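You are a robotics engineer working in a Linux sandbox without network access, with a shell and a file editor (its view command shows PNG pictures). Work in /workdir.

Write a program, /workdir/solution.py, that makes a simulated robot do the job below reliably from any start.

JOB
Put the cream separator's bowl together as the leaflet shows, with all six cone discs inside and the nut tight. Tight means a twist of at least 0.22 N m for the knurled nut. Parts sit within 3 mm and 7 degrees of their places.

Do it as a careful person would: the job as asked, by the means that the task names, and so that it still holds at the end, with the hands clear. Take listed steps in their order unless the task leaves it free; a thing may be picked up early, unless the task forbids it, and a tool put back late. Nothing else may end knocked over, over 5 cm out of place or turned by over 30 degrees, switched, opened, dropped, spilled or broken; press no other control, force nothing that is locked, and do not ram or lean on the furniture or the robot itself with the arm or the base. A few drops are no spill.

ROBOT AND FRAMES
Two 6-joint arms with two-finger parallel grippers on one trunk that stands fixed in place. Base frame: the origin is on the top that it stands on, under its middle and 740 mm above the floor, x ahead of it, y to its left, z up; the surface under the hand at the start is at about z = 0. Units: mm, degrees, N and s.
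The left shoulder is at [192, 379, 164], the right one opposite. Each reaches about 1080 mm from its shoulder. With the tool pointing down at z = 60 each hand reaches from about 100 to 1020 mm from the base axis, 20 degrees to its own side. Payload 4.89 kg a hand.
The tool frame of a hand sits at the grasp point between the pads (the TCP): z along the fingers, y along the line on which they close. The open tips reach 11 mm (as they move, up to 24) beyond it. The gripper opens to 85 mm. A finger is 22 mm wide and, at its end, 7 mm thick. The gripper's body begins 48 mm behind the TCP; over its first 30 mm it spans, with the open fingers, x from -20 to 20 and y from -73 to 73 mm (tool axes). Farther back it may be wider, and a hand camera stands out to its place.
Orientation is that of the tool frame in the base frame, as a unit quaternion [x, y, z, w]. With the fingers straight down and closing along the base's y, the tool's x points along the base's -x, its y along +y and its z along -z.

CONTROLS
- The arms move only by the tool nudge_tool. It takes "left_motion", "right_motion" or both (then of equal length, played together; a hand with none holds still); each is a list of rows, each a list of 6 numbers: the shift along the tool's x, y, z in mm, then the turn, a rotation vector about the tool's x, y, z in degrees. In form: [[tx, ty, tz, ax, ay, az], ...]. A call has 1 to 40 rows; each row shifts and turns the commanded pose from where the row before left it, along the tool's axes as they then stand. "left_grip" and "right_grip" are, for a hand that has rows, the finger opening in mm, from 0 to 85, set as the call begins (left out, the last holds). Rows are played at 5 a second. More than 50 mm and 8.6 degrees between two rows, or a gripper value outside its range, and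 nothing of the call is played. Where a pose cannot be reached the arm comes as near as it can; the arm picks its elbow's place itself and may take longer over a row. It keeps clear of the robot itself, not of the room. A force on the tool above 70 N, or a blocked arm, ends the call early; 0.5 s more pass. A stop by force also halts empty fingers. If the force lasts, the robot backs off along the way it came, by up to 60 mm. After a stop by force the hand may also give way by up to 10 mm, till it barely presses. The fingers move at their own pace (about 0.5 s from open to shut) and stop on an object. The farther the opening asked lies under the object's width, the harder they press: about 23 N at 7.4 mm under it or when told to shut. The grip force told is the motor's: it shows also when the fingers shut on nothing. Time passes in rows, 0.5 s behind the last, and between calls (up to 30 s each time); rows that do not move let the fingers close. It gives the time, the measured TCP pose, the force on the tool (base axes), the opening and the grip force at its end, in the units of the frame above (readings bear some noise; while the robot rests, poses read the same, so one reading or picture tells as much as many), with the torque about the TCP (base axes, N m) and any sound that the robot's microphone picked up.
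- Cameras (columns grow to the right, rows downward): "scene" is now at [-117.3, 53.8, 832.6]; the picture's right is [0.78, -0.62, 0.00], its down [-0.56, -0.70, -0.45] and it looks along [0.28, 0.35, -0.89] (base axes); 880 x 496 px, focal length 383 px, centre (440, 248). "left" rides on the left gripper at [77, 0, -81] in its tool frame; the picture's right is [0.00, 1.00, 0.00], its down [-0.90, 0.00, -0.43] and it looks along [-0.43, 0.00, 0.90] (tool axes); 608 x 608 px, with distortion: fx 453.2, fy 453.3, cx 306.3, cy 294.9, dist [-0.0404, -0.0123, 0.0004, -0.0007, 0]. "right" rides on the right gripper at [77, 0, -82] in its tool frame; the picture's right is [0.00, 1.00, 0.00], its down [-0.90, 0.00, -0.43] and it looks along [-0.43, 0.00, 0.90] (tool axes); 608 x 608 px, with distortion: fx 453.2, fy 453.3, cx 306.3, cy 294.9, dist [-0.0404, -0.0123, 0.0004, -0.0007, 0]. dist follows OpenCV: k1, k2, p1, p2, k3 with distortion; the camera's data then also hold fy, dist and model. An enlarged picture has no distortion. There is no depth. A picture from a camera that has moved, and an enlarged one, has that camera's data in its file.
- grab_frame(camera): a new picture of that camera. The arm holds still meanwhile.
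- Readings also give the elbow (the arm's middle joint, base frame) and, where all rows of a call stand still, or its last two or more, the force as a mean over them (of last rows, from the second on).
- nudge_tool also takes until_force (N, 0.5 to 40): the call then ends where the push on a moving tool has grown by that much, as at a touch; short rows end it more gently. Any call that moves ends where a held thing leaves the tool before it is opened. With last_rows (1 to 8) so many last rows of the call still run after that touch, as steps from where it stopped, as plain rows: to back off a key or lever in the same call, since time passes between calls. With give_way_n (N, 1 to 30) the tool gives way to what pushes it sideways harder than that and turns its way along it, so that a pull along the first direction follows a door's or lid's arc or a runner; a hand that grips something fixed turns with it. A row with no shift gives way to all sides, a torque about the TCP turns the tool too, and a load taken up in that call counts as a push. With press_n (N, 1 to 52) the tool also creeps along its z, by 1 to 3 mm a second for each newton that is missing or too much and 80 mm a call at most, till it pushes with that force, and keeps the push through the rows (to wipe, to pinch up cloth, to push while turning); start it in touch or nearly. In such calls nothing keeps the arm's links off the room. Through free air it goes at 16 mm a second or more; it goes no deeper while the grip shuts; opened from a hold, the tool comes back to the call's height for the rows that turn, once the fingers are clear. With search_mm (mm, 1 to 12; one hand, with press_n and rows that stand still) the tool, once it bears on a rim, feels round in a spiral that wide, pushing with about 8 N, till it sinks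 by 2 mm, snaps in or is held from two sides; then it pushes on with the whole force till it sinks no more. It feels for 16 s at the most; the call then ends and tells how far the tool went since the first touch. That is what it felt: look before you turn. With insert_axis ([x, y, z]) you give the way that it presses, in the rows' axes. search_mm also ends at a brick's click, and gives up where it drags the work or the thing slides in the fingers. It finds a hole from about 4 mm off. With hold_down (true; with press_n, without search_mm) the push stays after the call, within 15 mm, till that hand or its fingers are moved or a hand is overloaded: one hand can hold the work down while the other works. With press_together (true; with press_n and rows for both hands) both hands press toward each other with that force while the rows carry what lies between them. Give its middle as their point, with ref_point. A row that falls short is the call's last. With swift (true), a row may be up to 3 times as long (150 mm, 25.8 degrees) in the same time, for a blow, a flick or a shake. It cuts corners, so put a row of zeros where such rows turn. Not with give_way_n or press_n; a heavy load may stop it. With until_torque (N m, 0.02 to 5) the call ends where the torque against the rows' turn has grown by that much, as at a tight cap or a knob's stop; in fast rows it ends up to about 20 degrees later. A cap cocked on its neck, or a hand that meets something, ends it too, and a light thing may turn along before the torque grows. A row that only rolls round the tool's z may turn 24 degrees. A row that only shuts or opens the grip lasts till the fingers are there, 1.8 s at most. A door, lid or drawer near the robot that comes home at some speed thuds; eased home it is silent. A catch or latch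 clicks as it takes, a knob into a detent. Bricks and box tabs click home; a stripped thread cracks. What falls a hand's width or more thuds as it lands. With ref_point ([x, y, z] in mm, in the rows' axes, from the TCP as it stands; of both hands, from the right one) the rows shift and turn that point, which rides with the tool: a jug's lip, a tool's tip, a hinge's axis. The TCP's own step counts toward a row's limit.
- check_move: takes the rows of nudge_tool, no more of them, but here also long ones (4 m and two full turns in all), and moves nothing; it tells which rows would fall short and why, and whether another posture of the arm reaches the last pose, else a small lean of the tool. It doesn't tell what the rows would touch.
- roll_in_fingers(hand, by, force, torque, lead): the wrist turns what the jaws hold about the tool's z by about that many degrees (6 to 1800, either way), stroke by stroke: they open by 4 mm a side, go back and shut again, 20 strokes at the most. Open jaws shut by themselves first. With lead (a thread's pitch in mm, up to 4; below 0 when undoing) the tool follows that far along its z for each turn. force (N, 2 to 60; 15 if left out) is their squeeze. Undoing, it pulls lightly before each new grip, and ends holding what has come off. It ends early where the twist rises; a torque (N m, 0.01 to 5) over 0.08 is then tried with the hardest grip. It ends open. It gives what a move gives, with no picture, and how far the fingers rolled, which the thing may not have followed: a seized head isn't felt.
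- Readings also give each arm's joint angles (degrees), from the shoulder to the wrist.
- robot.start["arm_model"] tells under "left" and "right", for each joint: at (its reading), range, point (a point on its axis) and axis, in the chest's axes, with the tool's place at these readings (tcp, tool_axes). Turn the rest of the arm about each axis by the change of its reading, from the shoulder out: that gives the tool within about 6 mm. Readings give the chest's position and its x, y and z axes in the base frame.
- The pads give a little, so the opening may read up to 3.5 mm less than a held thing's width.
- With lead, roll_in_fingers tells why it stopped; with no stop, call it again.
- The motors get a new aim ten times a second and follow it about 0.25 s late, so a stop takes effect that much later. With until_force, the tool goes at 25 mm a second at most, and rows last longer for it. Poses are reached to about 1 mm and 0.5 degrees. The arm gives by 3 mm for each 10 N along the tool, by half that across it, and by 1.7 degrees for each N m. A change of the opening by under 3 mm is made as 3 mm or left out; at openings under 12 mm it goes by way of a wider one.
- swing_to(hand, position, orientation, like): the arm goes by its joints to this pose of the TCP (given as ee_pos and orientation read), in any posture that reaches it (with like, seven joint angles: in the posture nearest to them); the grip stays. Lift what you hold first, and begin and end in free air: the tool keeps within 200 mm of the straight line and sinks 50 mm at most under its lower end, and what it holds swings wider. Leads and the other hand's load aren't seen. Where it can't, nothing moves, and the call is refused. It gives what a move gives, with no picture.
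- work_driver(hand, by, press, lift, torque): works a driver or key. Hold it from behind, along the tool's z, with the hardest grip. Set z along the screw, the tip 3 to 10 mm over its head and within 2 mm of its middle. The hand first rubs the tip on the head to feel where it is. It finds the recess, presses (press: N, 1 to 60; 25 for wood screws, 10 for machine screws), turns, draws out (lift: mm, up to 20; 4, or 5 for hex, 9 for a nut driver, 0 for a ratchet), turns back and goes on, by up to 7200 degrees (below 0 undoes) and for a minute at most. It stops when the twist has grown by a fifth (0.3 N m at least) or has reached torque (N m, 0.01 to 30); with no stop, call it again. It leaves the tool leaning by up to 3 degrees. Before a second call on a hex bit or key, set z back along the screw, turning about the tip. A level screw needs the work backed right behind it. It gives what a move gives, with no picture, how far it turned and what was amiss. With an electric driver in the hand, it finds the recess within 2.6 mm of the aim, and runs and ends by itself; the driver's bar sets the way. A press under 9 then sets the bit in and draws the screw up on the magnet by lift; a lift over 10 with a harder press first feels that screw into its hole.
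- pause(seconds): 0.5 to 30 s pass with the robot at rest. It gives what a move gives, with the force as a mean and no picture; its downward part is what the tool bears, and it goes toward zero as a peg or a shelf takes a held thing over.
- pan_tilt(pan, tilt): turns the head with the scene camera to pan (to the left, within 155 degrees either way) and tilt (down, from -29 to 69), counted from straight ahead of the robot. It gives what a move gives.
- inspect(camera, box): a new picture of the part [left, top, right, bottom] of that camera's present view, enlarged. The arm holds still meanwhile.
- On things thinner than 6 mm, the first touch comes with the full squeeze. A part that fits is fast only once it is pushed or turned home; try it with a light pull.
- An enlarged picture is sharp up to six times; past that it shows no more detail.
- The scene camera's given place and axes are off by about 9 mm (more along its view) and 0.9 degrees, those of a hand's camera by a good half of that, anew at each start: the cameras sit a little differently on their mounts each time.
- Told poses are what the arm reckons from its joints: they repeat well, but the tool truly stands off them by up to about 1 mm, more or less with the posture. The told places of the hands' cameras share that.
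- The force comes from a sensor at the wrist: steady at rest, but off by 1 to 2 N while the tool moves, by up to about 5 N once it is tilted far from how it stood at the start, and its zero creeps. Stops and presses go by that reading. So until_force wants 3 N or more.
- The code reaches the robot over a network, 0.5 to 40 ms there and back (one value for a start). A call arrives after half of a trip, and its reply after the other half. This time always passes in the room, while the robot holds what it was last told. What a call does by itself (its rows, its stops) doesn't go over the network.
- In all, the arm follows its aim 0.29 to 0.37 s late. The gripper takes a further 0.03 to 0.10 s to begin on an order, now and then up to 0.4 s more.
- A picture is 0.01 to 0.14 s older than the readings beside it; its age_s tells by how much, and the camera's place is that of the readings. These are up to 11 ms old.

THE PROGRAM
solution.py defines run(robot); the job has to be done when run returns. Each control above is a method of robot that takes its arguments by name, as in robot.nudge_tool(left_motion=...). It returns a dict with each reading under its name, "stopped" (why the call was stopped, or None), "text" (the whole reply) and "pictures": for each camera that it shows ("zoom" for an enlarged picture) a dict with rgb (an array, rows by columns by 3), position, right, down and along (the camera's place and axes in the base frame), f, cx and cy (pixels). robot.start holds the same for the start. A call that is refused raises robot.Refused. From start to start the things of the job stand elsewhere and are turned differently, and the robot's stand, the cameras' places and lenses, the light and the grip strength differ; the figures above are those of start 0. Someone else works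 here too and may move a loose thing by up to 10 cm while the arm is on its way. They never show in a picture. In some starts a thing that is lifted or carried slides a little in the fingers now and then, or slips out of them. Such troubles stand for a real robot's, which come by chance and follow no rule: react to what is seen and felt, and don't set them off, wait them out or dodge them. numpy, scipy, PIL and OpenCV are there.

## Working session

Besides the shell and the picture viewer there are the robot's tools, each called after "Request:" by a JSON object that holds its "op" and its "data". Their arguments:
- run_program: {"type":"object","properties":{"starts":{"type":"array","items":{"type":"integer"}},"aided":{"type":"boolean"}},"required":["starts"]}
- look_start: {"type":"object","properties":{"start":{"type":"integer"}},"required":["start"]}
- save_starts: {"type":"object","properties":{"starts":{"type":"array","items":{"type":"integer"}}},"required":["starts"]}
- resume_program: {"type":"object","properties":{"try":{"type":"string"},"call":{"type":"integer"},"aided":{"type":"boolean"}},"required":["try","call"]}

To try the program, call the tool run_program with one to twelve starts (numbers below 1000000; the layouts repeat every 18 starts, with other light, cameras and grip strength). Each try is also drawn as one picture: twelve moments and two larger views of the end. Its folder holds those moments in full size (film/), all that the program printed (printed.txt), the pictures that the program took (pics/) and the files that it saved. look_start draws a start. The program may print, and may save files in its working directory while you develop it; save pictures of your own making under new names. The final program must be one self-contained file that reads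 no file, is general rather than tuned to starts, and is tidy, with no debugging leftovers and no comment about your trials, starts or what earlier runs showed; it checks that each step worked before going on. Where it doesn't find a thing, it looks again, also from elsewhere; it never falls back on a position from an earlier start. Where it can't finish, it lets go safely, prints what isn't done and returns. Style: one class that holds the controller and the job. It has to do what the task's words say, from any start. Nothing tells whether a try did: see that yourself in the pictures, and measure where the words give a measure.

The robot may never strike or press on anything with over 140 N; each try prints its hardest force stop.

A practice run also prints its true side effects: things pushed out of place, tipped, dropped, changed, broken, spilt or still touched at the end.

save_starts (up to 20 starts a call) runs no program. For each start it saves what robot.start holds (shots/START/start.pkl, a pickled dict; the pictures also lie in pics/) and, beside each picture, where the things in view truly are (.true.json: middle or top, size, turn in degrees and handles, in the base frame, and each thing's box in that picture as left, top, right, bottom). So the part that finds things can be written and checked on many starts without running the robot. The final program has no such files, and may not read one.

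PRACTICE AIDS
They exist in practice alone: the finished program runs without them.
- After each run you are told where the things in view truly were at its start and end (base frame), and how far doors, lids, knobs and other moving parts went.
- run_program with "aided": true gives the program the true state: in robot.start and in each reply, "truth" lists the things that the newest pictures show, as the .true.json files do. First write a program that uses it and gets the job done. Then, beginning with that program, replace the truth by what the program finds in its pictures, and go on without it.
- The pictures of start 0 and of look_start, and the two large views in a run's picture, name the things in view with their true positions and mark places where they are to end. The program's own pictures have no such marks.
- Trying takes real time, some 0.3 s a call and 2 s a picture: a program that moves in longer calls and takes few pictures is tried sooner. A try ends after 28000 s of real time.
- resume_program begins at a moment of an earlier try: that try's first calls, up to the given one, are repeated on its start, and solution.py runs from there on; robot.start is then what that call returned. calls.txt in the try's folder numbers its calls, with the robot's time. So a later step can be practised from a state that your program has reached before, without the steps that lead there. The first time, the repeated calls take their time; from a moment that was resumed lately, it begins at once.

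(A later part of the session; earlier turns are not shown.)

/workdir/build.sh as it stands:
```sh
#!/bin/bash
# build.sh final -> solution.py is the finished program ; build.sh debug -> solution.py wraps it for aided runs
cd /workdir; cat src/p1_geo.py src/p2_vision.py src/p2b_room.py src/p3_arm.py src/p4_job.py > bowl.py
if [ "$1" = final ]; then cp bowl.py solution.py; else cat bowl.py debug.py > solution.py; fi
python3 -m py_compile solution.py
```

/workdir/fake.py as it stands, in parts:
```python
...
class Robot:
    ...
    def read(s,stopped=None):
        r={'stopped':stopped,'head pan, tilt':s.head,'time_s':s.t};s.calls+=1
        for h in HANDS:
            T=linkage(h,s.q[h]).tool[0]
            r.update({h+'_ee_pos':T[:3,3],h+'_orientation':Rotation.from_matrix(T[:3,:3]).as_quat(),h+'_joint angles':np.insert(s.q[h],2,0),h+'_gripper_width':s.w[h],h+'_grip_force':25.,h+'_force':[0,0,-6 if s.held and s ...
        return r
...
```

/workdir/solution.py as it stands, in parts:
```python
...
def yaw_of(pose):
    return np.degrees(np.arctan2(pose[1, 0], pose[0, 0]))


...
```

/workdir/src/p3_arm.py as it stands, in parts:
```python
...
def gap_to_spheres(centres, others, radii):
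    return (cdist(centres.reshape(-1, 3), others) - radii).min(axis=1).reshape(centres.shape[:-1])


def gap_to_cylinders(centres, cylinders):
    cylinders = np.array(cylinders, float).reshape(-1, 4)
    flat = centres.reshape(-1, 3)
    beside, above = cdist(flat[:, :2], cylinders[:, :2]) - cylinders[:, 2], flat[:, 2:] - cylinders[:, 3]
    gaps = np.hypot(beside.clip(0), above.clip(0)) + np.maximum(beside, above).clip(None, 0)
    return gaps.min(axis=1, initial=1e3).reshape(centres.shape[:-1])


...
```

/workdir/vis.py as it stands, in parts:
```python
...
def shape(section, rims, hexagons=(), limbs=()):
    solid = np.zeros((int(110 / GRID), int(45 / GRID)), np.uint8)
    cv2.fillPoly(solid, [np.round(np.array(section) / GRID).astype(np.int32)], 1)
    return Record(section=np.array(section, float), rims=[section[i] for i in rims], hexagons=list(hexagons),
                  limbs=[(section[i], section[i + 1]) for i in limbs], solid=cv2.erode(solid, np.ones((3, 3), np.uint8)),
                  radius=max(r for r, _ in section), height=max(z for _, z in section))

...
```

```bash
cd /workdir; sed -n 451,900p src/p4_job.py
```

```text
        """The one of these things that a hand can best look at from three sides, and its poses for that."""
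        stances = ((-90, 170, 57), (-90, 260, 0), (0, 260, 57), (0, 170, 0), (90, 170, 57), (90, 260, 0))
        targets = [(thing, yaw) for thing in things for yaw in range(0, 360, 30)]
        options = [[pointing_down(thing.pose[:3, 3] + ahead * heading(yaw + turn) + height * UP, yaw + turn)
                    for turn, height, ahead in stances] for thing, yaw in targets]
        ratings = self.rate(hand, options, self.on_hand(hand))
        if not np.isfinite(ratings.max()):
            raise RuntimeError(f'the {hand} hand has no room to calibrate its camera')
        return targets[ratings.argmax()][0], options[ratings.argmax()]

    def calibrate(self, hand):
        """Finds how a hand's camera really sits, from six views of one part."""
        standing = [thing for thing in self.things if thing.pose[2, 3] < 1 and thing.part is not NUT]
        thing = self.best_tour(hand, standing)[0]
        self.locate(hand, self.look_at(hand, thing.pose), thing)
        tools = self.best_tour(hand, [thing])[1]
        views, poses = [], []
        for index, tool in enumerate(tools):
            self.travel(hand, tool, tools[index + 1:])
            views.append(self.look(hand))
            self.locate(hand, views[-1], thing)
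            poses.append(thing.pose)
        mount = CAMERA_MOUNT
        for _ in range(2):
            sightings = []
            for index, view in enumerate(views):
                place = apply(view.tool @ mount @ inverse(view.pose), poses[index][:3, 3])
                view.pose = view.tool @ mount
                poses[index] = fit(view, thing.part, upright(place, yaw_of(poses[index])), (2, 2, 7, 0, 0))[0]
                sightings.append(apply(inverse(view.pose), poses[index][:3, 3]))
            mount, place, error = solve_mount([view.tool for view in views], np.array(sightings))
        thing.pose = upright((*place[:2], 0), yaw_of(thing.pose))
        if error > 0.7:
            raise RuntimeError(f'the views of the {thing.part.name} do not agree')
        self.mounts[hand] = mount

    # ----- taking and setting down

    def best_grip(self, hand, thing):
        """A hand's best grip on a thing: its rating, and the tool's poses to look, over it, on it and lifted."""
        part, level = thing.part, upright(thing.pose[:3, 3], yaw_of(thing.pose))
        grips = [(yaw, tilt) for tilt in part.tilts for yaw in range(0, 360, 10)]
        grasps = np.array([thing.pose @ grip_on(part, yaw, tilt) for yaw, tilt in grips])
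        if abs(level[2, 3] - part.rests[0]) > 3:
            grasps[:, 2, 3] += [max(level[2, 3] - 0.5 - lowest_tip(grasp, part.width), 0) for grasp in grasps]
        options = [[grasp @ frame(-max(100, (grasp[2, 3] - 150) / grasp[2, 2]) * UP),
                    raised(grasp, part.height - part.hold[2] + 35), grasp, raised(grasp, CARRY - level[2, 3])]
                   for grasp in grasps]
        ratings = self.rate(hand, options, hand_spheres(part.width + 14), level)
        ratings -= [(tilt < 0) * (100 - tilt) + (part is CARRIER) * abs(wrap(yaw - 30, 60)) for yaw, tilt in grips]
        ratings += 3 * (part is RING) * (grasps[:, 2, 3] - grasps[:, 2, 3].max())
        return ratings.max(), options[ratings.argmax()]

    def way_to_take(self, hand, thing):
        rating, way = self.best_grip(hand, thing)
        if not np.isfinite(rating):
            raise RuntimeError(f'the {hand} hand cannot get at the {thing.part.name}')
        return way

    def way_onto(self, part, grip, site, foot):
        """The tool's poses that put a part, held by a grip, onto the spindle: to look, above it, and lowered as far
        as the palm clears the spindle and the fingers clear what lies under the part."""
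        above = raised(site, CARRY) @ grip
        limits = [BOSS_LIMIT - above[2, 3]] if part is RING else [
            PALM_LIMIT + abs(tilt_of(above)) / 3 - above[2, 3], foot + 3 - lowest_tip(above, part.width)]
        lowered = raised(above, max(foot - CARRY, *limits))
        return [frame((STAND_OFF + tilt_of(above)) * unit(-above[:3, 0] * [1, 1, 0])) @ above, above, lowered]

    def access(self, hand, site, part):
        """The share of all sides from which a hand could put such a part on a bowl at this site."""
        options = [self.way_onto(part, grip_on(part, 0, part.tilts[0]), site @ upright((0, 0, 0), yaw), 0)
                   for yaw in range(0, 360, 20)]
        return np.isfinite(self.rate(hand, options, hand_spheres(part.width + 14), site)).mean()

    def serving_hands(self, part):
        return [hand for hand in HANDS if self.access(hand, self.bowl.pose, part) > (0.1 if part is RING else 0.3)]

    def hand_for(self, things, hands):
        """Of these hands and things, the pair that suits best, or None."""
        pairs = [(self.best_grip(hand, thing)[0] + 25 * (hand == self.hand) + 25 * (hand in self.mounts), hand, thing)
                 for hand in hands for thing in things]
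        pairs = [pair for pair in pairs if np.isfinite(pair[0])]
        return max(pairs, key=lambda pair: pair[0])[1:] if pairs else None

    def take(self, hand, thing):
        """Picks a thing up."""
        part, self.hand = thing.part, hand
        self.grip[hand] = part.width + 14.0
        if hand not in self.mounts:
            self.calibrate(hand)
        look, over, grasp, lifted = self.way_to_take(hand, thing)
        for _ in range(3):
            self.travel(hand, look, [over, grasp, lifted])
            self.locate(hand, self.look(hand), thing)
            look, over, grasp, lifted = self.way_to_take(hand, thing)
            if apart(self.tool(hand), look) < 40:
                break
        self.travel(hand, look, [over, grasp, lifted], then=[over])
        short = self.lower(hand, grasp)
        if short > 4.5:
            raise RuntimeError(f'the fingers met something {short:.0f} mm above their hold on the {part.name}')
        self.set_fingers(hand, 0)
        if abs(self.opening(hand) - part.width) > 4:
            raise RuntimeError(f'the fingers shut on {self.opening(hand):.0f} mm, not on the {part.name}')
        self.load = Record(part=part, pose=inverse(self.tool(hand)) @ thing.pose)
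        self.forget(thing)
        self.move(hand, *[raised(self.aim[hand], rise) for rise in (5, 12, 22, 40)], lifted)

    def let_go(self, hand):
        """Opens the fingers just clear of the load and draws the hand up."""
        part, self.load = self.load.part, None
        self.set_fingers(hand, part.width + (6 if part is RING else 12))
        self.draw_up(hand)

    def draw_up(self, hand):
        rise = 190 - self.aim[hand][2, 3]
        if self.load and hand == self.hand:
            rise = max(rise, CARRY - (self.aim[hand] @ self.load.pose)[2, 3])
        self.move(hand, raised(self.aim[hand], max(rise, 0)))

    def free_sites(self, part, near):
        """Places on the bare bench with room for a part and the fingers, the nearest first."""
        places = grid(np.arange(60, 460, 20), np.arange(-260, 460, 20), [0])
        room = np.minimum(gap_to_cylinders(places, self.cylinders()), gap_to_leaflet(places, self.leaflet) - 30)
        if self.lost_at is not None:
            room[np.linalg.norm(places - self.lost_at[:3, 3] * [1, 1, 0], axis=1) < 150] = 0
        places = places[self.on_bench(places, 110) & (room > part.radius + 20)]
        return [upright(place) for place in places[np.argsort(np.linalg.norm(places - near[:3, 3], axis=1))]]

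    def put_down(self, hand, sites):
        """Stands the load on the first of the sites that the hand can get to."""
        part = self.load.part

        def way_down(site):
            lowered = [site @ upright((0, 0, 0), yaw) @ inverse(self.load.pose) for yaw in range(0, 360, 20)]
            options = [[raised(tool, CARRY), raised(tool, 50), tool] for tool in lowered]
            ratings = self.rate(hand, options, self.on_hand(hand), site)
            return options[ratings.argmax()] if np.isfinite(ratings.max()) else None

        for site in sites:
            way = way_down(site)
            if way:
                self.travel(hand, way[0], way[1:])
                with suppress(RuntimeError):
                    self.measure_load(self.look(hand))
                way = way_down(site)
            if way:
                self.travel(hand, way[0], way[1:])
                if self.lower(hand, raised(way[-1], -4)) > 12:
                    raise RuntimeError(f'the {part.name} met something on its way down')
                pose = self.tool(hand) @ self.load.pose
                self.things.append(Record(part=part, pose=upright((*pose[:2, 3], 0), yaw_of(pose)), score=2.0))
                self.let_go(hand)
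                return
        raise RuntimeError(f'there is no room to put the {part.name} down')

    def set_aside(self):
        """Puts the load down where it can be worked with: the bowl where both hands get to its spindle, and a part
        where a hand that gets to the spindle can take it well."""
        part, here = self.load.part, self.tool(self.hand)
        sites = self.free_sites(part, here)
        if part is BOWLS[self.placed]:
            def merit(site):
                for_ring = min(0.2, max(self.access(hand, site, RING) for hand in HANDS)) if part is BOWLS[0] else 0
                return min(0.7, *(self.access(hand, site, DISC) for hand in HANDS)) + 5 * for_ring - apart(site, here) / 800
            sites = sorted(sites[:160], key=merit, reverse=True)
        elif self.bowl:
            hands = self.serving_hands(part)
            sites = chain((site for site in sites
                           if any(self.best_grip(hand, Record(part=part, pose=site))[0] > 10 for hand in hands)), sites)
        self.put_down(self.hand, sites)

    def bring_bowl_within_reach(self, part):
        """Moves the bowl if no hand gets this part to its spindle or, once the ring is on, not the hand that some
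        disc needs."""
        hands = self.serving_hands(DISC)
        stranded = [disc for disc in self.all_of(DISC) if not self.hand_for([disc], hands) and self.hand_for([disc], HANDS)]
        if self.serving_hands(part) and (part is RING or not stranded):
            return
        choice = self.hand_for([self.bowl], HANDS)
        if choice and self.bowl_moves < 4:
            self.take(*choice)
            self.bowl_moves += 1
            self.set_aside()

    # ----- the spindle

    def way_to_seat(self, hand, foot):
        """The best way to put the load on the spindle, or None. A disc's hexagon goes on the carrier's, and the nut
        has to be held straight, from where there is room to turn it."""
        part, grip, bowl = self.load.part, inverse(self.load.pose), self.bowl.pose
        yaws = range(0, 360, 60 if part is DISC else 15)
        foot = (THREAD_TOP if part is NUT else foot) - 2
        options = [self.way_onto(part, grip, bowl @ upright((0, 0, 0), yaw), foot) for yaw in yaws]
        ratings = self.rate(hand, options, hand_spheres(part.width + 12), bowl)
        if not np.isfinite(ratings.max()) or part is NUT and lean_of(grip) < 173:
            return None
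        if part is NUT:
            first = self.stroke(hand)[0]
            ratings -= np.nan_to_num([abs(spin_of(hand, way[-1]) - first) / 4 for way in options])
        return options[ratings.argmax()]

    def measure_load(self, view):
        part, tool = self.load.part, view.tool
        for spread in ((3, 3, 3, 7, 7), (9, 9, 9, 22, 22)):
            pose, support = fit(view, part, tool @ self.load.pose, spread, pivot=inverse(self.load.pose)[:3, 3])
            if support > 0.55:
                self.load.pose = inverse(tool) @ pose
                return
        raise RuntimeError(f'the {part.name} cannot be made out in the fingers')

    def measure_bowl(self, view):
        """Corrects the bowl's place, to the edges that guide a load on; forgets the bowl if it isn't there."""
        bowl = self.bowl
        others = [(self.load.part, view.tool @ self.load.pose)] if self.load else []
        shapes = BOWLS[self.done:self.placed + 1]
        poses = [fit(view, shape, bowl.pose, (25, 25, 0, 0, 0), others)[0] for shape in shapes]
        scores = [likeness(view, shape, pose, others) for shape, pose in zip(shapes, poses)]
        pose, support = poses[np.argmax(scores)], 1.0
        if self.load:
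            pose, support = fit(view, guide_of(bowl.part, self.load.part), pose, (1, 1, 0, 0, 0), others)
        if support < 0.4 or max(scores) < 0.5:
            self.forget(bowl)
            self.lost_at = bowl.pose
            raise RuntimeError('the bowl is no longer where it was seen')
        bowl.pose, bowl.score = pose, 2.0

    def thread_on(self, hand, foot):
        """Lowers the load over the spindle, down to its seat or as far as the fingers can go with it."""
        part, way = self.load.part, self.way_to_seat(hand, foot)
        for _ in range(3):
            self.travel(hand, way[0], way[1:])
            view = self.look(hand)
            self.measure_load(view)
            self.measure_bowl(view)
            way = self.way_to_seat(hand, foot)
            if way is None:
                raise RuntimeError(f'the {part.name} cannot be got onto the spindle as it is held')
            if apart(view.tool, way[0]) < 12:
                break
        self.travel(hand, way[1], way[2:])
        short = self.lower(hand, way[2])
        if short > 4.5:
            raise RuntimeError(f'the {part.name} stuck {short:.0f} mm above its place')

    def find_last_part(self, hand, part, foot):
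        """The pose of the part last put on, and whether it lies at this height. Looks from more sides if it doesn't
        seem to; a part that isn't on the spindle at all counts as lost."""
        for turns in (range(0, 360, 30), range(60, 301, 30), range(60, 301, 30)):
            view = self.look_at(hand, raised(self.bowl.pose, foot), turns)
            self.measure_bowl(view)
            seat, others = raised(self.bowl.pose, foot), [(BOWLS[self.done], self.bowl.pose)]
            poses = [fit(view, part, raised(seat, rise), spread, others, pivot=part.height / 2 * UP)[0]
                     for rise, spread in ((0, (0, 0, 9, 0, 0)), (0, (2, 2, 6, 6, 6)), (14, (5, 5, 16, 14, 14)))]
            scores = np.array([likeness(view, part, pose, others) for pose in poses]) - (0, 0.04, 0.08)
            pose = poses[np.argmax(scores)]
            offset = pose[:3, 3] - seat[:3, 3]
            if max(scores) > 0.55 and np.abs(offset).max() < 2.5 and lean_of(pose) < 5:
                return pose, True
        if max(scores) > 0.55 and (offset[2] > 0 or part is NUT):
            return pose, False
        self.count_placed(self.done)
        self.lost_at, self.nut_foot = self.bowl.pose, None
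        raise RuntimeError(f'the {part.name} is not on the spindle')

    # ----- the nut

    def over_nut(self, hand, spin, height):
        """The tool's pose straight over the spindle, with the wrist at this spin and the fingertips at this height."""
        tool = pointing_down(self.bowl.pose[:3, 3] + (height + tip_reach(NUT.width)) * UP, 0)
        return tool @ frame(turn=(spin - spin_of(hand, tool)) * UP)

    def stroke(self, hand):
        """The wrist's spins from which and to which it has the most room to turn on the nut."""
        spins = np.arange(-150, 151, 10)
        options = [[self.over_nut(hand, spin, 94)] for spin in spins]
        clear = np.isfinite(self.rate(hand, options, hand_spheres(46), self.bowl.pose))
        ends = np.flatnonzero(np.diff(np.r_[0, clear, 0])).reshape(-1, 2)
        if not len(ends) or np.ptp(ends, axis=1).max() < 7:
            raise RuntimeError(f'the {hand} hand has no room to turn the nut')
        first, beyond = ends[np.ptp(ends, axis=1).argmax()]
        return spins[first], spins[beyond - 1]

    def roll(self, hand, spin, lead=0.0, **options):
        """Rolls the tool about its own axis to this spin; gives the angle that it went and why it stopped."""
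        start = spin_of(hand, self.aim[hand])
        angles = np.linspace(0, spin - start, 2 + int(abs(spin - start) / (15 if lead else 22)))
        poses = [self.aim[hand] @ frame(lead * angle / 360 * UP, angle * UP) for angle in angles[1:]]
        stopped = self.nudge(hand, poses, 23.0, **options)
        return spin_of(hand, self.tool(hand)) - start, stopped

    def twist(self, hand):
        return self.reading[f'{hand}_wrist_torque'][2]

    def regrip_nut(self, hand, spin, height):
        """Takes the nut anew, with the wrist at this spin and the fingertips at this height.
        Gives what the sensor read of twist while the fingers were open."""
        self.set_fingers(hand, NUT.width + 12)
        self.nudge(hand, [self.over_nut(hand, spin_of(hand, self.aim[hand]), height)])
        self.roll(hand, spin)
        self.move(hand, self.over_nut(hand, spin, height))
        zero = self.twist(hand)
        self.set_fingers(hand, 0)
        if abs(self.opening(hand) - NUT.width) > 4:
            raise RuntimeError('the fingers missed the nut')
        return zero

    def start_nut(self, hand):
        """Turns the nut, which rests on the spindle, into the thread and tries it with a light pull."""
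        swing = self.stroke(hand)[1] - spin_of(hand, self.aim[hand])
        axis = upright(self.bowl.pose[:3, 3])
        poses = [axis @ upright((0, 0, 0), -angle) @ inverse(axis) @ self.aim[hand]
                 for angle in np.linspace(0, swing, 2 + int(abs(swing) / 7.9))]
        if not self.make_way(hand, np.array([joints_for(hand, pose) for pose in poses[::3]])):
            raise RuntimeError('the other arm is in the way')
        self.nudge(hand, poses, press_n=5)
        turned = self.tool(hand)
        self.nudge(hand, [raised(turned, rise) for rise in (0.5, 1.0, 1.5, 2.0, 2.0, 2.0)])
        if self.reading[f'{hand}_force'][2] > -3.5 and self.tool(hand)[2, 3] > turned[2, 3] + 1.2:
            raise RuntimeError('the nut did not take the thread')
        self.nut_foot = THREAD_TOP - PITCH * swing / 360

    def run_nut_down(self, hand, seat):
        first, last = self.stroke(hand)
        for _ in range(int(3200 / (last - first))):
            self.regrip_nut(hand, first, self.nut_foot + 4)
            angle, stopped = self.roll(hand, last, PITCH, until_torque=0.12)
            self.nut_foot = max(seat, self.nut_foot - PITCH * angle / 360)
            if stopped and self.nut_foot < seat + 2:
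                self.nut_foot = seat
                return
        raise RuntimeError('the nut did not run down to the hood')

    def find_flats(self, hand, first):
        """The wrist's spin, soon after the first, at which the pads lie flat on the nut. Its width, felt at three
        spins, rises and falls like an octagon's."""
        spins, trials, widths = first + np.array([0, 15, 30]), first + np.arange(45), []
        for spin in spins:
            self.regrip_nut(hand, spin, self.nut_foot + 4)
            widths.append(self.opening(hand))
        expected = NUT.width * np.cos(np.radians(22.5 - abs(wrap(spins - trials[:, None], 45))))
        return trials[np.std(expected - widths, axis=1).argmin()]

    def tighten_nut(self, hand):
        """Twists the nut by its flats. The bowl would turn along too soon, so the hand also presses it to the bench,
        with a share of the grip's force. A twist counts if the fingers, which creep down the nut, are still clear
        of the hood; two of them have to be tight."""
        first, tight = self.stroke(hand)[0], 0
        for share in (0.55, 0.62, 0.68, 0.5, 0.6, 0.7):
            zero = self.regrip_nut(hand, self.find_flats(hand, first), self.nut_foot + 7)
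            press = min(share * self.reading[f'{hand}_grip_force'], 18)
            turns = [self.aim[hand] @ frame(turn=angle * UP) for angle in (0, 0, 0, 0, 4, 8, 10)]
            if self.nudge(hand, turns, press_n=press):
                raise RuntimeError('the fingers slid off the nut')
            clear = self.tool(hand)[2, 3] - tip_reach(NUT.width) > self.nut_foot + 0.8
            tight += clear and self.twist(hand) - zero > TIGHT
            if tight == 2:
                self.set_fingers(hand, NUT.width + 12)
                self.draw_up(hand)
                return
        raise RuntimeError('the nut did not come tight')

    # ----- the job

    def fetch(self, part, foot):
        """Sees to it that the working hand holds such a part, and so that it can put it on the spindle."""
        for _ in range(3):
            if self.load and self.load.part is BOWLS[self.placed]:
                self.set_aside()
            self.search()
            if not self.load:
                self.bring_bowl_within_reach(part)
                things = self.all_of(part)
                choice = self.hand_for(things, self.serving_hands(part)) or self.hand_for(things, HANDS)
                if choice is None:
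                    for thing in things:
                        self.forget(thing)
                    raise RuntimeError(f'neither hand can get at the {part.name}')
                self.take(*choice)
            if self.way_to_seat(self.hand, foot):
                return
            self.set_aside()
        raise RuntimeError(f'neither hand can get the {part.name} onto the spindle')

    def do_step(self, part, foot):
        if self.placed == self.done:
            self.fetch(part, foot)
            self.thread_on(self.hand, foot)
            if part is NUT:
                self.start_nut(self.hand)
            self.count_placed(self.done + 1)
            self.let_go(self.hand)
        self.search()
        if self.nut_foot is not None:
            pose, as_reckoned = self.find_last_part(self.hand, NUT, self.nut_foot)
            self.nut_foot = self.nut_foot if as_reckoned else pose[2, 3]
            self.run_nut_down(self.hand, foot)
            self.tighten_nut(self.hand)
        pose, seated = self.find_last_part(self.hand, part, foot)
        if not seated:
            if self.nut_foot is None:
                self.count_placed(self.done)
                self.things.append(Record(part=part, pose=pose, score=2.0))
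            raise RuntimeError(f'the {part.name} does not lie in its seat')
        self.done += 1

    def back_off(self, put_down):
        """After trouble, draws the working hand up with its load or with loose fingers, and may put the load down."""
        try:
            if not self.load and self.grip[self.hand] == 0:
                self.set_fingers(self.hand, min(self.opening(self.hand) + 12, 85))
            self.draw_up(self.hand)
            if self.load and put_down:
                self.set_aside()
        except RuntimeError as trouble:
            print(f'While backing off: {trouble}.')

    def run(self):
        self.survey()
        while self.done < len(STEPS) and self.troubles < MOST_TROUBLES:
            try:
                self.do_step(*STEPS[self.done])
                self.troubles = 0
            except RuntimeError as trouble:
                print(f'Step {self.done + 1}: {trouble}.')
                self.troubles += 1
                self.back_off(put_down=self.troubles % 4 == 0)
        if self.done == len(STEPS):
            print('The bowl is together and the nut is tight.')
        else:
            print('Not done:', ', '.join(part.name for part, _ in STEPS[self.done:]))


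def run(robot):
    BowlAssembler(robot).run()
```

```bash
cd /workdir; cat debug.py exp.py lib.py off.py; cat fake.py; cat allfake.sh
```

```text
# ======================================================================= development wrapper (aided runs only)
import time as _time, traceback as _tb
np.set_printoptions(precision=1,suppress=True,linewidth=200)
_TN={'separator bowl base':'base','bowl hood':'hood','knurled nut':'nut'}
_log=open('log.txt','w')
def log(*a): print(*a,file=_log,flush=True)
class Dbg(BowlAssembler):
    n=0;truth=[];npic=0
    def call(s,control,**a):
        t0=_time.time();r=super().call(control,**a);s.n+=1;dt=_time.time()-t0
        if control in('inspect','grab_frame'): s.truth=r.get('truth') or [];s.npic+=1;log(f"  #{s.n} pic{s.npic} ({dt:.0f}) {a['camera']} {a.get('box') if a['camera']=='scene' else ''}")
        elif control=='nudge_tool':
            h='left' if 'left_motion' in a else 'right'
            log(f"  #{s.n} t{r['time_s']} ({dt:.0f}) {h[0]} rows{len(a[h+'_motion'])}",{k:v for k,v in a.items() if 'motion' not in k and 'grip' not in k} or '',r[h+'_ee_pos'],s.joints(h).round(),'F',r[h+'_force'],'Tz',r[h+'_wrist_torque'][2],'w',r[h+'_gripper_width'],r[h+'_grip_force'],(r['stopped'] or '').replace('stopped in ','').replace('the force on the tool changed by as much as was asked','TOUCH').split('; the commanded')[0][:130],[l[:150] for l in r['text'].split('\n') if not l.startswith(('left','right','chest','head','time_s','stopped','truth'))] or '')
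        else: log(f"  #{s.n}",control,a if control!='swing_to' else np.array(a['like']).round(),r['stopped'])
        return r
    def cmp(s,tag,part,pose):
        ts=[t for t in s.truth if _TN.get(t['name'],t['name'])==part.name]
        c=apply(pose,part.height/2*UP)
        if not ts: log(tag,part.name,pose[:3,3],'no truth');return
        t=min(ts,key=lambda t:np.linalg.norm(c-t['centre']))
        log(tag,part.name,pose[:3,3],f"lean {lean_of(pose):.1f} yaw {yaw_of(pose):.1f} | err",c-t['centre'],'tilt',t['tilt'],f"dyaw {wrap(yaw_of(pose)-t['yaw'],60):.1f}" if part.hexagons and part.name!='base' else '')
    def take_note(s,v):
        super().take_note(v);log('NOTE',' '.join(f'{t.part.name.split()[0][:4]}({t.pose[0,3]:.0f},{t.pose[1,3]:.0f},{t.pose[2,3]:.0f}){t.score:.2f}' for t in s.things),'missing',[p.name for p in s.missing()])
    def locate(s,h,v,t): super().locate(h,v,t);s.cmp('LOCATE',t.part,t.pose)
    def measure_load(s,v):
        old=s.load.pose;super().measure_load(v);d=inverse(old)@s.load.pose;s.cmp(f'LOAD moved {d[:3,3]} {turn_of(d)}',s.load.part,v.tool@s.load.pose)
    def measure_bowl(s,v):
        super().measure_bowl(v);s.cmp('BOWL',s.bowl.part,s.bowl.pose)
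        for t in s.truth:
            if t['name']=='disc carrier' and 2<=s.done<8: log('   carrier dyaw',round(wrap(yaw_of(s.bowl.pose)-t['yaw'],60),1))
    def calibrate(s,h):
        log('CALIBRATE',h);super().calibrate(h);d=inverse(CAMERA_MOUNT)@s.mounts[h];log('MOUNT',d[:3,3],turn_of(d).round(2).tolist())
    def take(s,h,t): log('TAKE',h,t.part.name,t.pose[:3,3]);super().take(h,t)
    def plan(s,h,g,shun_other):
        t0=_time.time();p=super().plan(h,g,shun_other)
        if p is None or len(p)>2 or shun_other: log('PLAN',h,shun_other,None if p is None else p.round().astype(int).tolist(),'%.1fs'%(_time.time()-t0))
        return p
    def find_last_part(s,h,part,foot):
        try:
            r=super().find_last_part(h,part,foot);s.cmp(f'SEAT {r[1]} want {foot:.1f}',part,r[0]);return r
        finally: log('ONBOWL',[(t['name'][:9],t['foot_top_z'][0],t['tilt']) for t in s.truth if s.bowl and np.hypot(*(np.array(t['centre'][:2])-s.bowl.pose[:2,3]))<30])
    def do_step(s,*a):
        log(f'STEP {s.done+1} {a[0].name} call {s.n}')
        try: super().do_step(*a)
        except RuntimeError as e: log('TROUBLE',e,'| truth',[(t['name'][:9],t['centre'],t['tilt']) for t in s.truth]);print(f'[call {s.n}]',end=' ');raise
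_fit=fit
def fit(view,part,*a,**k):
    p,sup=_fit(view,part,*a,**k);log(f'      fit {part.name} {p[:3,3]} lean {lean_of(p):.1f} sup {sup:.2f} like {likeness(view,part,p,a[2] if len(a)>2 else ()):.2f}');return p,sup
_sm=solve_mount
def solve_mount(*a):
    r=_sm(*a);log('   solve err %.2f'%r[2],r[1]);return r
import pickle as _pk,resource as _rs
_mv=make_view;_views=open('views.pkl','wb')
def make_view(p,*a):
    v=_mv(p,*a);_pk.dump(dict(n=D.npic,pose=v.pose,f=v.f,centre=v.centre,tool=v.tool,opening=v.opening,truth=D.truth,step=D.done,load=D.load and (D.load.part.name,D.load.pose)),_views);_views.flush();return v
def run(robot):
    global D
    t0=_time.time();d=D=Dbg(robot)
    try: d.run()
    except Exception: _tb.print_exc(file=_log);print(_tb.format_exc()[-600:])
    print(f"calls {d.n} pics {d.npic} sim {d.reading['time_s']} real {_time.time()-t0:.0f} cpu {_time.process_time():.0f} mem {_rs.getrusage(0).ru_maxrss//1024}");_log.close()
class Dbg(Dbg):
    def run(s):
        s.survey();s.search();rng=np.random.default_rng(int(abs(s.bowl.pose[0,3])*100))
        for part in (TOP_DISC,NUT,CARRIER,DISC,RING,HOOD):
            try:
                hands=s.serving_hands(part);hand,thing=s.hand_for(s.all_of(part),hands) or s.hand_for(s.all_of(part),HANDS)
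                s.take(hand,thing);way=s.way_to_seat(hand,20)
                off=rng.uniform(8,part.radius+4) if rng.random()<.6 else rng.uniform(part.radius+6,60)
                s.travel(hand,frame(off*unit(way[0][:3,3]-way[1][:3,3]))@way[1])
                s.let_go(hand)
                s.look_at(hand,raised(s.bowl.pose,70));s.look_at(hand,raised(s.bowl.pose,90),range(60,301,30))
                t=min((t for t in s.truth if _TN.get(t['name'],t['name'])==part.name),key=lambda t:np.hypot(*(t['centre'][:2]-s.bowl.pose[:2,3])),default=None)
                print(part.name,'off %.0f'%off,t and (np.round(t['centre']-s.bowl.pose[:3,3]).tolist(),t['tilt']))
            except Exception as e: print(part.name,repr(e));s.load=None
        for h in HANDS: s.park(h,(s.bowl.pose[None,:3,3]+200*UP,np.array([250.])))
        for head,view in zip(HEAD_POSES,s.head_views):
            c=project(view,s.bowl.pose[:3,3]);c=(c-TILE/2).clip(0,view.size-TILE).round()
            s.turn_head(*head);make_view(s.call('inspect',camera='scene',box=np.r_[c,c+TILE].astype(int).tolist())['pictures']['zoom'])
for f in ('p1_geo','p2_vision','p2b_room','p3_arm'): exec(compile(open(f'/workdir/src/{f}.py').read(),f,'exec'))
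KEY=dict(base=BASE,ring=RING,carrier=CARRIER,disc=DISC,top=TOP_DISC,hood=HOOD,nut=NUT)
np.set_printoptions(precision=2,suppress=True,linewidth=200)
def draw(view,part,pose,others=(),img=None,col=(0,255,0),r=18):
    if img is None: img=view.image.clip(0,255).astype(np.uint8)[:,:,::-1].copy()
    P,N=edges_in_sight(view,part,pose,others)
    for u in project(view,apply(pose,P)): cv2.circle(img,tuple(np.rint(u*16).astype(int).tolist()),r,col,-1,cv2.LINE_AA,4)
    return img
TN={'separator bowl base':BASE,'sealing ring':RING,'disc carrier':CARRIER,'cone disc':DISC,'top disc':TOP_DISC,'bowl hood':HOOD,'knurled nut':NUT}
def truths(tr): return [(TN[t['name']],np.array([*t['centre'][:2],t['foot_top_z'][0]]),t) for t in tr if t['name'] in TN]
import json,glob,cv2,numpy as np
np.set_printoptions(precision=2,suppress=True,linewidth=200)
def loadpic(f):
    f=f[:-4] if f.endswith('.png') else f
    j=json.load(open(f+'.json'));j['rgb']=cv2.imread(f+'.png')[:,:,::-1].copy();return j
def draw(V,view,body,pose,others=(),img=None,col=(0,255,0)):
    if img is None: img=view.image.clip(0,255).astype(np.uint8)[:,:,::-1].copy()
    P,N=V.edges_in_sight(view,body,pose,others)
    for u in V.project(view,V.apply(pose,P)): cv2.circle(img,tuple(np.rint(u*16).astype(int).tolist()),18,col,-1,cv2.LINE_AA,4)
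    return img
def sheet(ims,out,cols,size=None):
    if size: ims=[cv2.resize(i,(size,int(size*i.shape[0]/i.shape[1])),interpolation=cv2.INTER_AREA) for i in ims]
    h=max(i.shape[0] for i in ims);w=max(i.shape[1] for i in ims)
    W=np.zeros((h*((len(ims)+cols-1)//cols),w*cols,3),np.uint8)
    for k,i in enumerate(ims): W[h*(k//cols):h*(k//cols)+i.shape[0],w*(k%cols):w*(k%cols)+i.shape[1]]=i
    cv2.imwrite(out,W)
def pic(run,n): return loadpic(sorted(glob.glob(f'/workdir/runs/{run}/pics/*.png'))[n+2])
import pickle
def metas(run):
    f=open(f'/workdir/runs/{run}/views.pkl','rb');out=[]
    while True:
        try: out.append(pickle.load(f))
        except EOFError: return out
"""kinematic stand-in for the simulator: tests planning only. usage: fake.py seed layout..."""
import sys,pickle,glob,os,time,traceback
os.environ['OMP_NUM_THREADS']=os.environ['OPENBLAS_NUM_THREADS']='1'
exec(compile(''.join(open(f'/workdir/src/{f}.py').read() for f in ('p1_geo','p2_vision','p2b_room','p3_arm','p4_job')),'bowl','exec'))
np.set_printoptions(precision=0,suppress=True,linewidth=200)
TN={'separator bowl base':BASE,'sealing ring':RING,'disc carrier':CARRIER,'cone disc':DISC,'top disc':TOP_DISC,'bowl hood':HOOD,'knurled nut':NUT}
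DATA={int(f.split('start')[1].split('/')[0])%18:f for f in glob.glob('/workdir/runs/01[78]_*/data.pkl')}
V=os.environ.get('V')
class Robot:
    class Refused(Exception): pass
    def __init__(s,layout,seed):
        s.d=pickle.load(open(DATA[layout],'rb'));s.rng=np.random.default_rng(seed*100+layout);st=s.d['start'];s.seed=seed
        tr=dict(enumerate(pickle.load(open('/workdir/layouts.pkl','rb'))[layout]))
        s.obj=[Record(part=TN[t['name']],pose=upright((*t['centre'][:2],TN[t['name']].rests[0]),t['yaw'] if TN[t['name']].hexagons else 0)) for t in tr.values() if t['name'] in TN]
        assert len(s.obj)==12,len(s.obj)
        s.base=next(o for o in s.obj if o.part is BASE);s.on=[]
        s.q={h:np.delete(st[h+'_joint angles'],2) for h in HANDS};s.w={h:85. for h in HANDS};s.held=None;s.head=(0,0);s.t=0;s.calls=0
        s.cmd={h:linkage(h,s.q[h]).tool[0] for h in HANDS};s.start=s.read();s.turned=0;s.events=[];s.moves=list(s.rng.uniform(10,500,2 if seed else 0))
    def read(s,stopped=None):
        r={'stopped':stopped,'head pan, tilt':s.head,'time_s':s.t};s.calls+=1
        for h in HANDS:
            T=linkage(h,s.q[h]).tool[0]
            r.update({h+'_ee_pos':T[:3,3],h+'_orientation':Rotation.from_matrix(T[:3,:3]).as_quat(),h+'_joint angles':np.insert(s.q[h],2,0),h+'_gripper_width':s.w[h],h+'_grip_force':25.,h+'_force':[0,0,-6 if s.held and s.held[1].part is NUT else 0],h+'_wrist_torque':[0,0,.4*(s.w[h]<40)]})
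        return r
    def someone(s):
        if not s.moves or s.t<min(s.moves): return
        tools=[linkage(h,s.q[h]).tool[0] for h in HANDS]
        loose=[o for o in s.obj if all(o is not x for x in s.on) and o.part not in(DISC,RING) and all(np.linalg.norm(t[:3,3]-o.pose[:3,3])>230 for t in tools)]
        loose+=[o for o in loose if o is s.base]*2
        if not loose: return
        s.moves.remove(min(s.moves));o=loose[s.rng.integers(len(loose))];c=s.ctl
        for _ in range(100):
            p=o.pose[:3,3]+s.rng.uniform(50,100)*heading(s.rng.uniform(0,360))
            cyl=[k for x in s.obj if x is not o and all(x is not y for y in s.on) for k in cylinders_round(x.part,x.pose)]+c.fixtures+MAST_FOOT+COLUMN['left']+COLUMN['right']
            if gap_to_cylinders(p[None],cyl)[0]>o.part.radius+12 and gap_to_leaflet(p[None],c.leaflet)[0]>o.part.radius+12 and c.on_bench(p[None],60)[0]:
                d=frame(p-o.pose[:3,3]);s.events.append(f'{o.part.name}{o.pose[:2,3]}->{p[:2]}@{c.done}')
                for x in [o]+(s.on if o is s.base else []): x.pose=d@x.pose
                return
    def pan_tilt(s,pan,tilt): s.head=(pan,tilt);s.t+=1;return s.read()
    def wide(s): return s.d['wide'][HEAD_POSES.index(s.head)]
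    def grab_frame(s,camera): return {**s.read(),'pictures':{'scene':s.wide()}}
    def inspect(s,camera,box):
        s.t+=1
        if camera=='scene': w=s.wide();p={**w,'rgb':None,'size':np.array([box[2]-box[0],box[3]-box[1]]),'cx':w['cx']-box[0],'cy':w['cy']-box[1],'head':True}
        else: p=dict(rgb=None,size=np.array([608,608]),f=453.,cx=304,cy=304,head=False,hand=camera)
        return {**s.read(),'pictures':{'zoom':p}}
    def swing_to(s,hand,position,orientation,like):
        s.q[hand]=np.delete(like,2);s.cmd[hand]=linkage(hand,s.q[hand]).tool[0];s.t+=1.1;s.carry(hand);return s.read()
    def carry(s,h):
        if s.held and s.held[0]==h:
            new=s.cmd[h]@s.held[2]
            if s.held[1] is s.base:
                for x in s.on: x.pose=new@inverse(s.base.pose)@x.pose
            s.held[1].pose=new
    def nudge_tool(s,**a):
        h='left' if 'left_motion' in a else 'right';g=a[h+'_grip'];T=s.cmd[h];s.t+=.5+.2*len(a[h+'_motion']);s.someone()
        if g==0 and s.w[h]>0 and not(s.held and s.held[0]==h):
            near=[o for o in s.obj if all(o is not x for x in s.on[:10]) and apart(o.pose,T)<(50 if o.part is RING else 22) and T[2,3]<o.pose[2,3]+o.part.height+30]
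            o=max(near,key=lambda o:o.pose[2,3]) if near else None
            s.w[h]=o.part.width if o else 0.
            if o and all(o is not x for x in s.on): s.held=(h,o,inverse(T)@o.pose)
        elif g>0:
            s.w[h]=g
            if s.held and s.held[0]==h:
                o=s.held[1];s.held=None
                if o is not s.base and apart(o.pose,s.base.pose)<3: o.pose=upright((*s.base.pose[:2,3],STEPS[len(s.on)][1]+10*(o.part is NUT)),yaw_of(o.pose));s.on.append(o)
                else: o.pose=upright((*o.pose[:2,3],0),yaw_of(o.pose))
        for row in a[h+'_motion']:
            row=np.array(row);assert np.linalg.norm(row[:3])<=50 and np.linalg.norm(row[3:])<=24
            T=T@frame(row[:3],row[3:]);stop=None
            if s.held and s.held[0]==h and 'until_force' in a:
                o=s.held[1];p=T@s.held[2]
                floor=(THREAD_TOP if o.part is NUT else STEPS[len(s.on)][1]) if o is not s.base and apart(p,s.base.pose)<3 else 0
                if p[2,3]<floor: T=raised(T,floor-p[2,3]);stop='touch'
            if 'until_torque' in a:
                s.turned+=row[5];s.on[-1].pose[2,3]=max(91,101-s.turned/180)
                if s.turned>1800: stop='torque'
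            q=joints_for(h,T)
            if not np.isfinite(q).all(): s.events.append('UNREACHABLE');stop='short';break
            q[5]=s.q[h][5]+wrap(q[5]-s.q[h][5]);q[3]=s.q[h][3]+wrap(q[3]-s.q[h][3])
            if abs(q-s.q[h]).max()>40: s.events.append(f'JUMP{s.q[h]}{q}')
            if abs(q[5])>172: s.events.append(f'SPIN{q}')
            s.q[h]=q;s.cmd[h]=T;s.carry(h)
            if stop: break
        if V: print('   ',h[0],len(a[h+'_motion']),s.cmd[h][:3,3],s.q[h],s.w[h])
        return s.read(stop)
real_make_view=make_view
def make_view(p,pose=None,tool=None,opening=None):
    if p['rgb'] is not None: return real_make_view(p)
    if pose is None: pose=np.eye(4);pose[:3]=np.c_[p['right'],p['down'],p['along'],p['position']]
    return Record(size=p['size'],pose=pose,f=p['f'],centre=np.array([p['cx'],p['cy']]),tool=tool,opening=opening,head=p['head'],hand=p.get('hand'))
def real(part):
    if any(part is b for b in BOWLS) or part.name=='base': return [R.base]
    return [o for o in R.obj if o.part is part]
def visible(view,part,pose,share=.6):
    pts=apply(pose,part.radius*heading(np.arange(0,360,30)))
    ok=in_sight(view,pts,[]) & ~R.ctl.hidden(view.pose[:3,3],pts+10*UP,HANDS if view.head else [OTHER[view.hand]])
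    return ok.mean()>share
def detect(view,parts):
    out=[]
    for part in parts:
        for o in real(part):
            ext=np.vstack([part.radius*heading(np.arange(0,360,45)),part.height*UP])
            if all(o is not x for x in R.on) and o.pose[2,3]<30 and in_picture(view,apply(o.pose,ext)).all() and visible(view,part,o.pose):
                out.append(Record(part=part,pose=frame(R.err if view.head else (0,0,0))@o.pose,score=.8+.1*(not view.head)))
    return out
def fit(view,part,guess,spread,others=(),pivot=None):
    o=min(real(part),key=lambda o:np.linalg.norm(o.pose[:3,3]-guess[:3,3]))
    return (o.pose.copy(),.9) if apart(o.pose,guess)<spread[0]+4 else (guess,.2)
def likeness(view,part,pose,others=()):
    o=min(real(part),key=lambda o:np.linalg.norm(o.pose[:3,3]-pose[:3,3]))
    return .9 if np.linalg.norm(o.pose[:3,3]-pose[:3,3])<1 and visible(view,part,pose,.35) else .1
class Ctl(BowlAssembler):
    def survey(s):
        f=f'/tmp/survey{L}.pkl'
        if not os.path.exists(f):
            super().survey();pickle.dump((s.sides,s.leaflet,[Record(size=v.size,pose=v.pose,f=v.f,centre=v.centre) for v in s.head_views]),open(f,'wb'))
        s.sides,s.leaflet,s.head_views=pickle.load(open(f,'rb'))
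    def take(s,h,t):
        s.log.append(h[0].upper()+':'+t.part.name.split()[0][:4]);V and print('TAKE',h,t.part.name,t.pose[:3,3]);super().take(h,t)
    def put_down(s,h,sites): a=s.tool(h);super().put_down(h,sites);s.log.append(f'{a[:2,3]}->{s.things[-1].pose[:2,3]}')
    def plan(s,h,g,shun_other):
        p=super().plan(h,g,shun_other)
        if V: print('PLAN',h,shun_other,s.joints(h),g,None if p is None else len(p))
        return p
    def look_from_elsewhere(s,*a): s.log.append('?');return super().look_from_elsewhere(*a)
if __name__=='__main__':
  seed=int(sys.argv[1])
  for L in (map(int,sys.argv[2:]) if sys.argv[2:] else range(18)):
    R=Robot(L,seed);R.err=np.r_[R.rng.normal(0,9,2),0];c=R.ctl=Ctl(R);c.log=[];t0=time.time()
    try: c.run()
    except Exception: traceback.print_exc()
    print(f'== L{L} seed{seed} done {c.done} sim {R.t:.0f} calls {R.calls} cpu {time.time()-t0:.0f}',' '.join(c.log),R.events,flush=True)
#!/bin/bash
cd /workdir; (for s in "$@"; do python3 fake.py $s 0 1 2 3 4 5 6 7 8; done > /tmp/f0.txt 2>&1 & for s in "$@"; do python3 fake.py $s 9 10 11 12 13 14 15 16 17; done > /tmp/f1.txt 2>&1; wait); cat /tmp/f0.txt /tmp/f1.txt | grep -v "^The bowl is\|^Not done" | uniq -c | sed 's/^ *//; s/cone/c/g' | cut -c1-260
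```

```bash
cd /workdir; python3 - <<'E'
import re
p='src/p3_arm.py';s=open(p).read()
s=s.replace("""    return (cdist(centres.reshape(-1, 3), others) - radii).min(axis=1).reshape(centres.shape[:-1])
""","""    flat = centres.reshape(-1, 3)
    gaps = [(cdist(some, others) - radii).min(axis=1) for some in np.array_split(flat, 1 + len(flat) // 500)]
    return np.concatenate(gaps).reshape(centres.shape[:-1])
""");open(p,'w').write(s)
p='src/p4_job.py';s=open(p).read()
s=s.replace("""        for _ in range(2):
            sightings = []""","""        for spread in ((8, 8, 18, 0, 0), (2, 2, 5, 0, 0)):
            sightings = []""").replace("yaw_of(poses[index])), (2, 2, 7, 0, 0))[0]","yaw_of(poses[index])), spread)[0]")
open(p,'w').write(s)
E
./build.sh debug; tail -3 solution.py
```

```text
    try: d.run()
    except Exception: _tb.print_exc(file=_log);print(_tb.format_exc()[-600:])
    print(f"calls {d.n} pics {d.npic} sim {d.reading['time_s']} real {_time.time()-t0:.0f} cpu {_time.process_time():.0f} mem {_rs.getrusage(0).ru_maxrss//1024}");_log.close()
```

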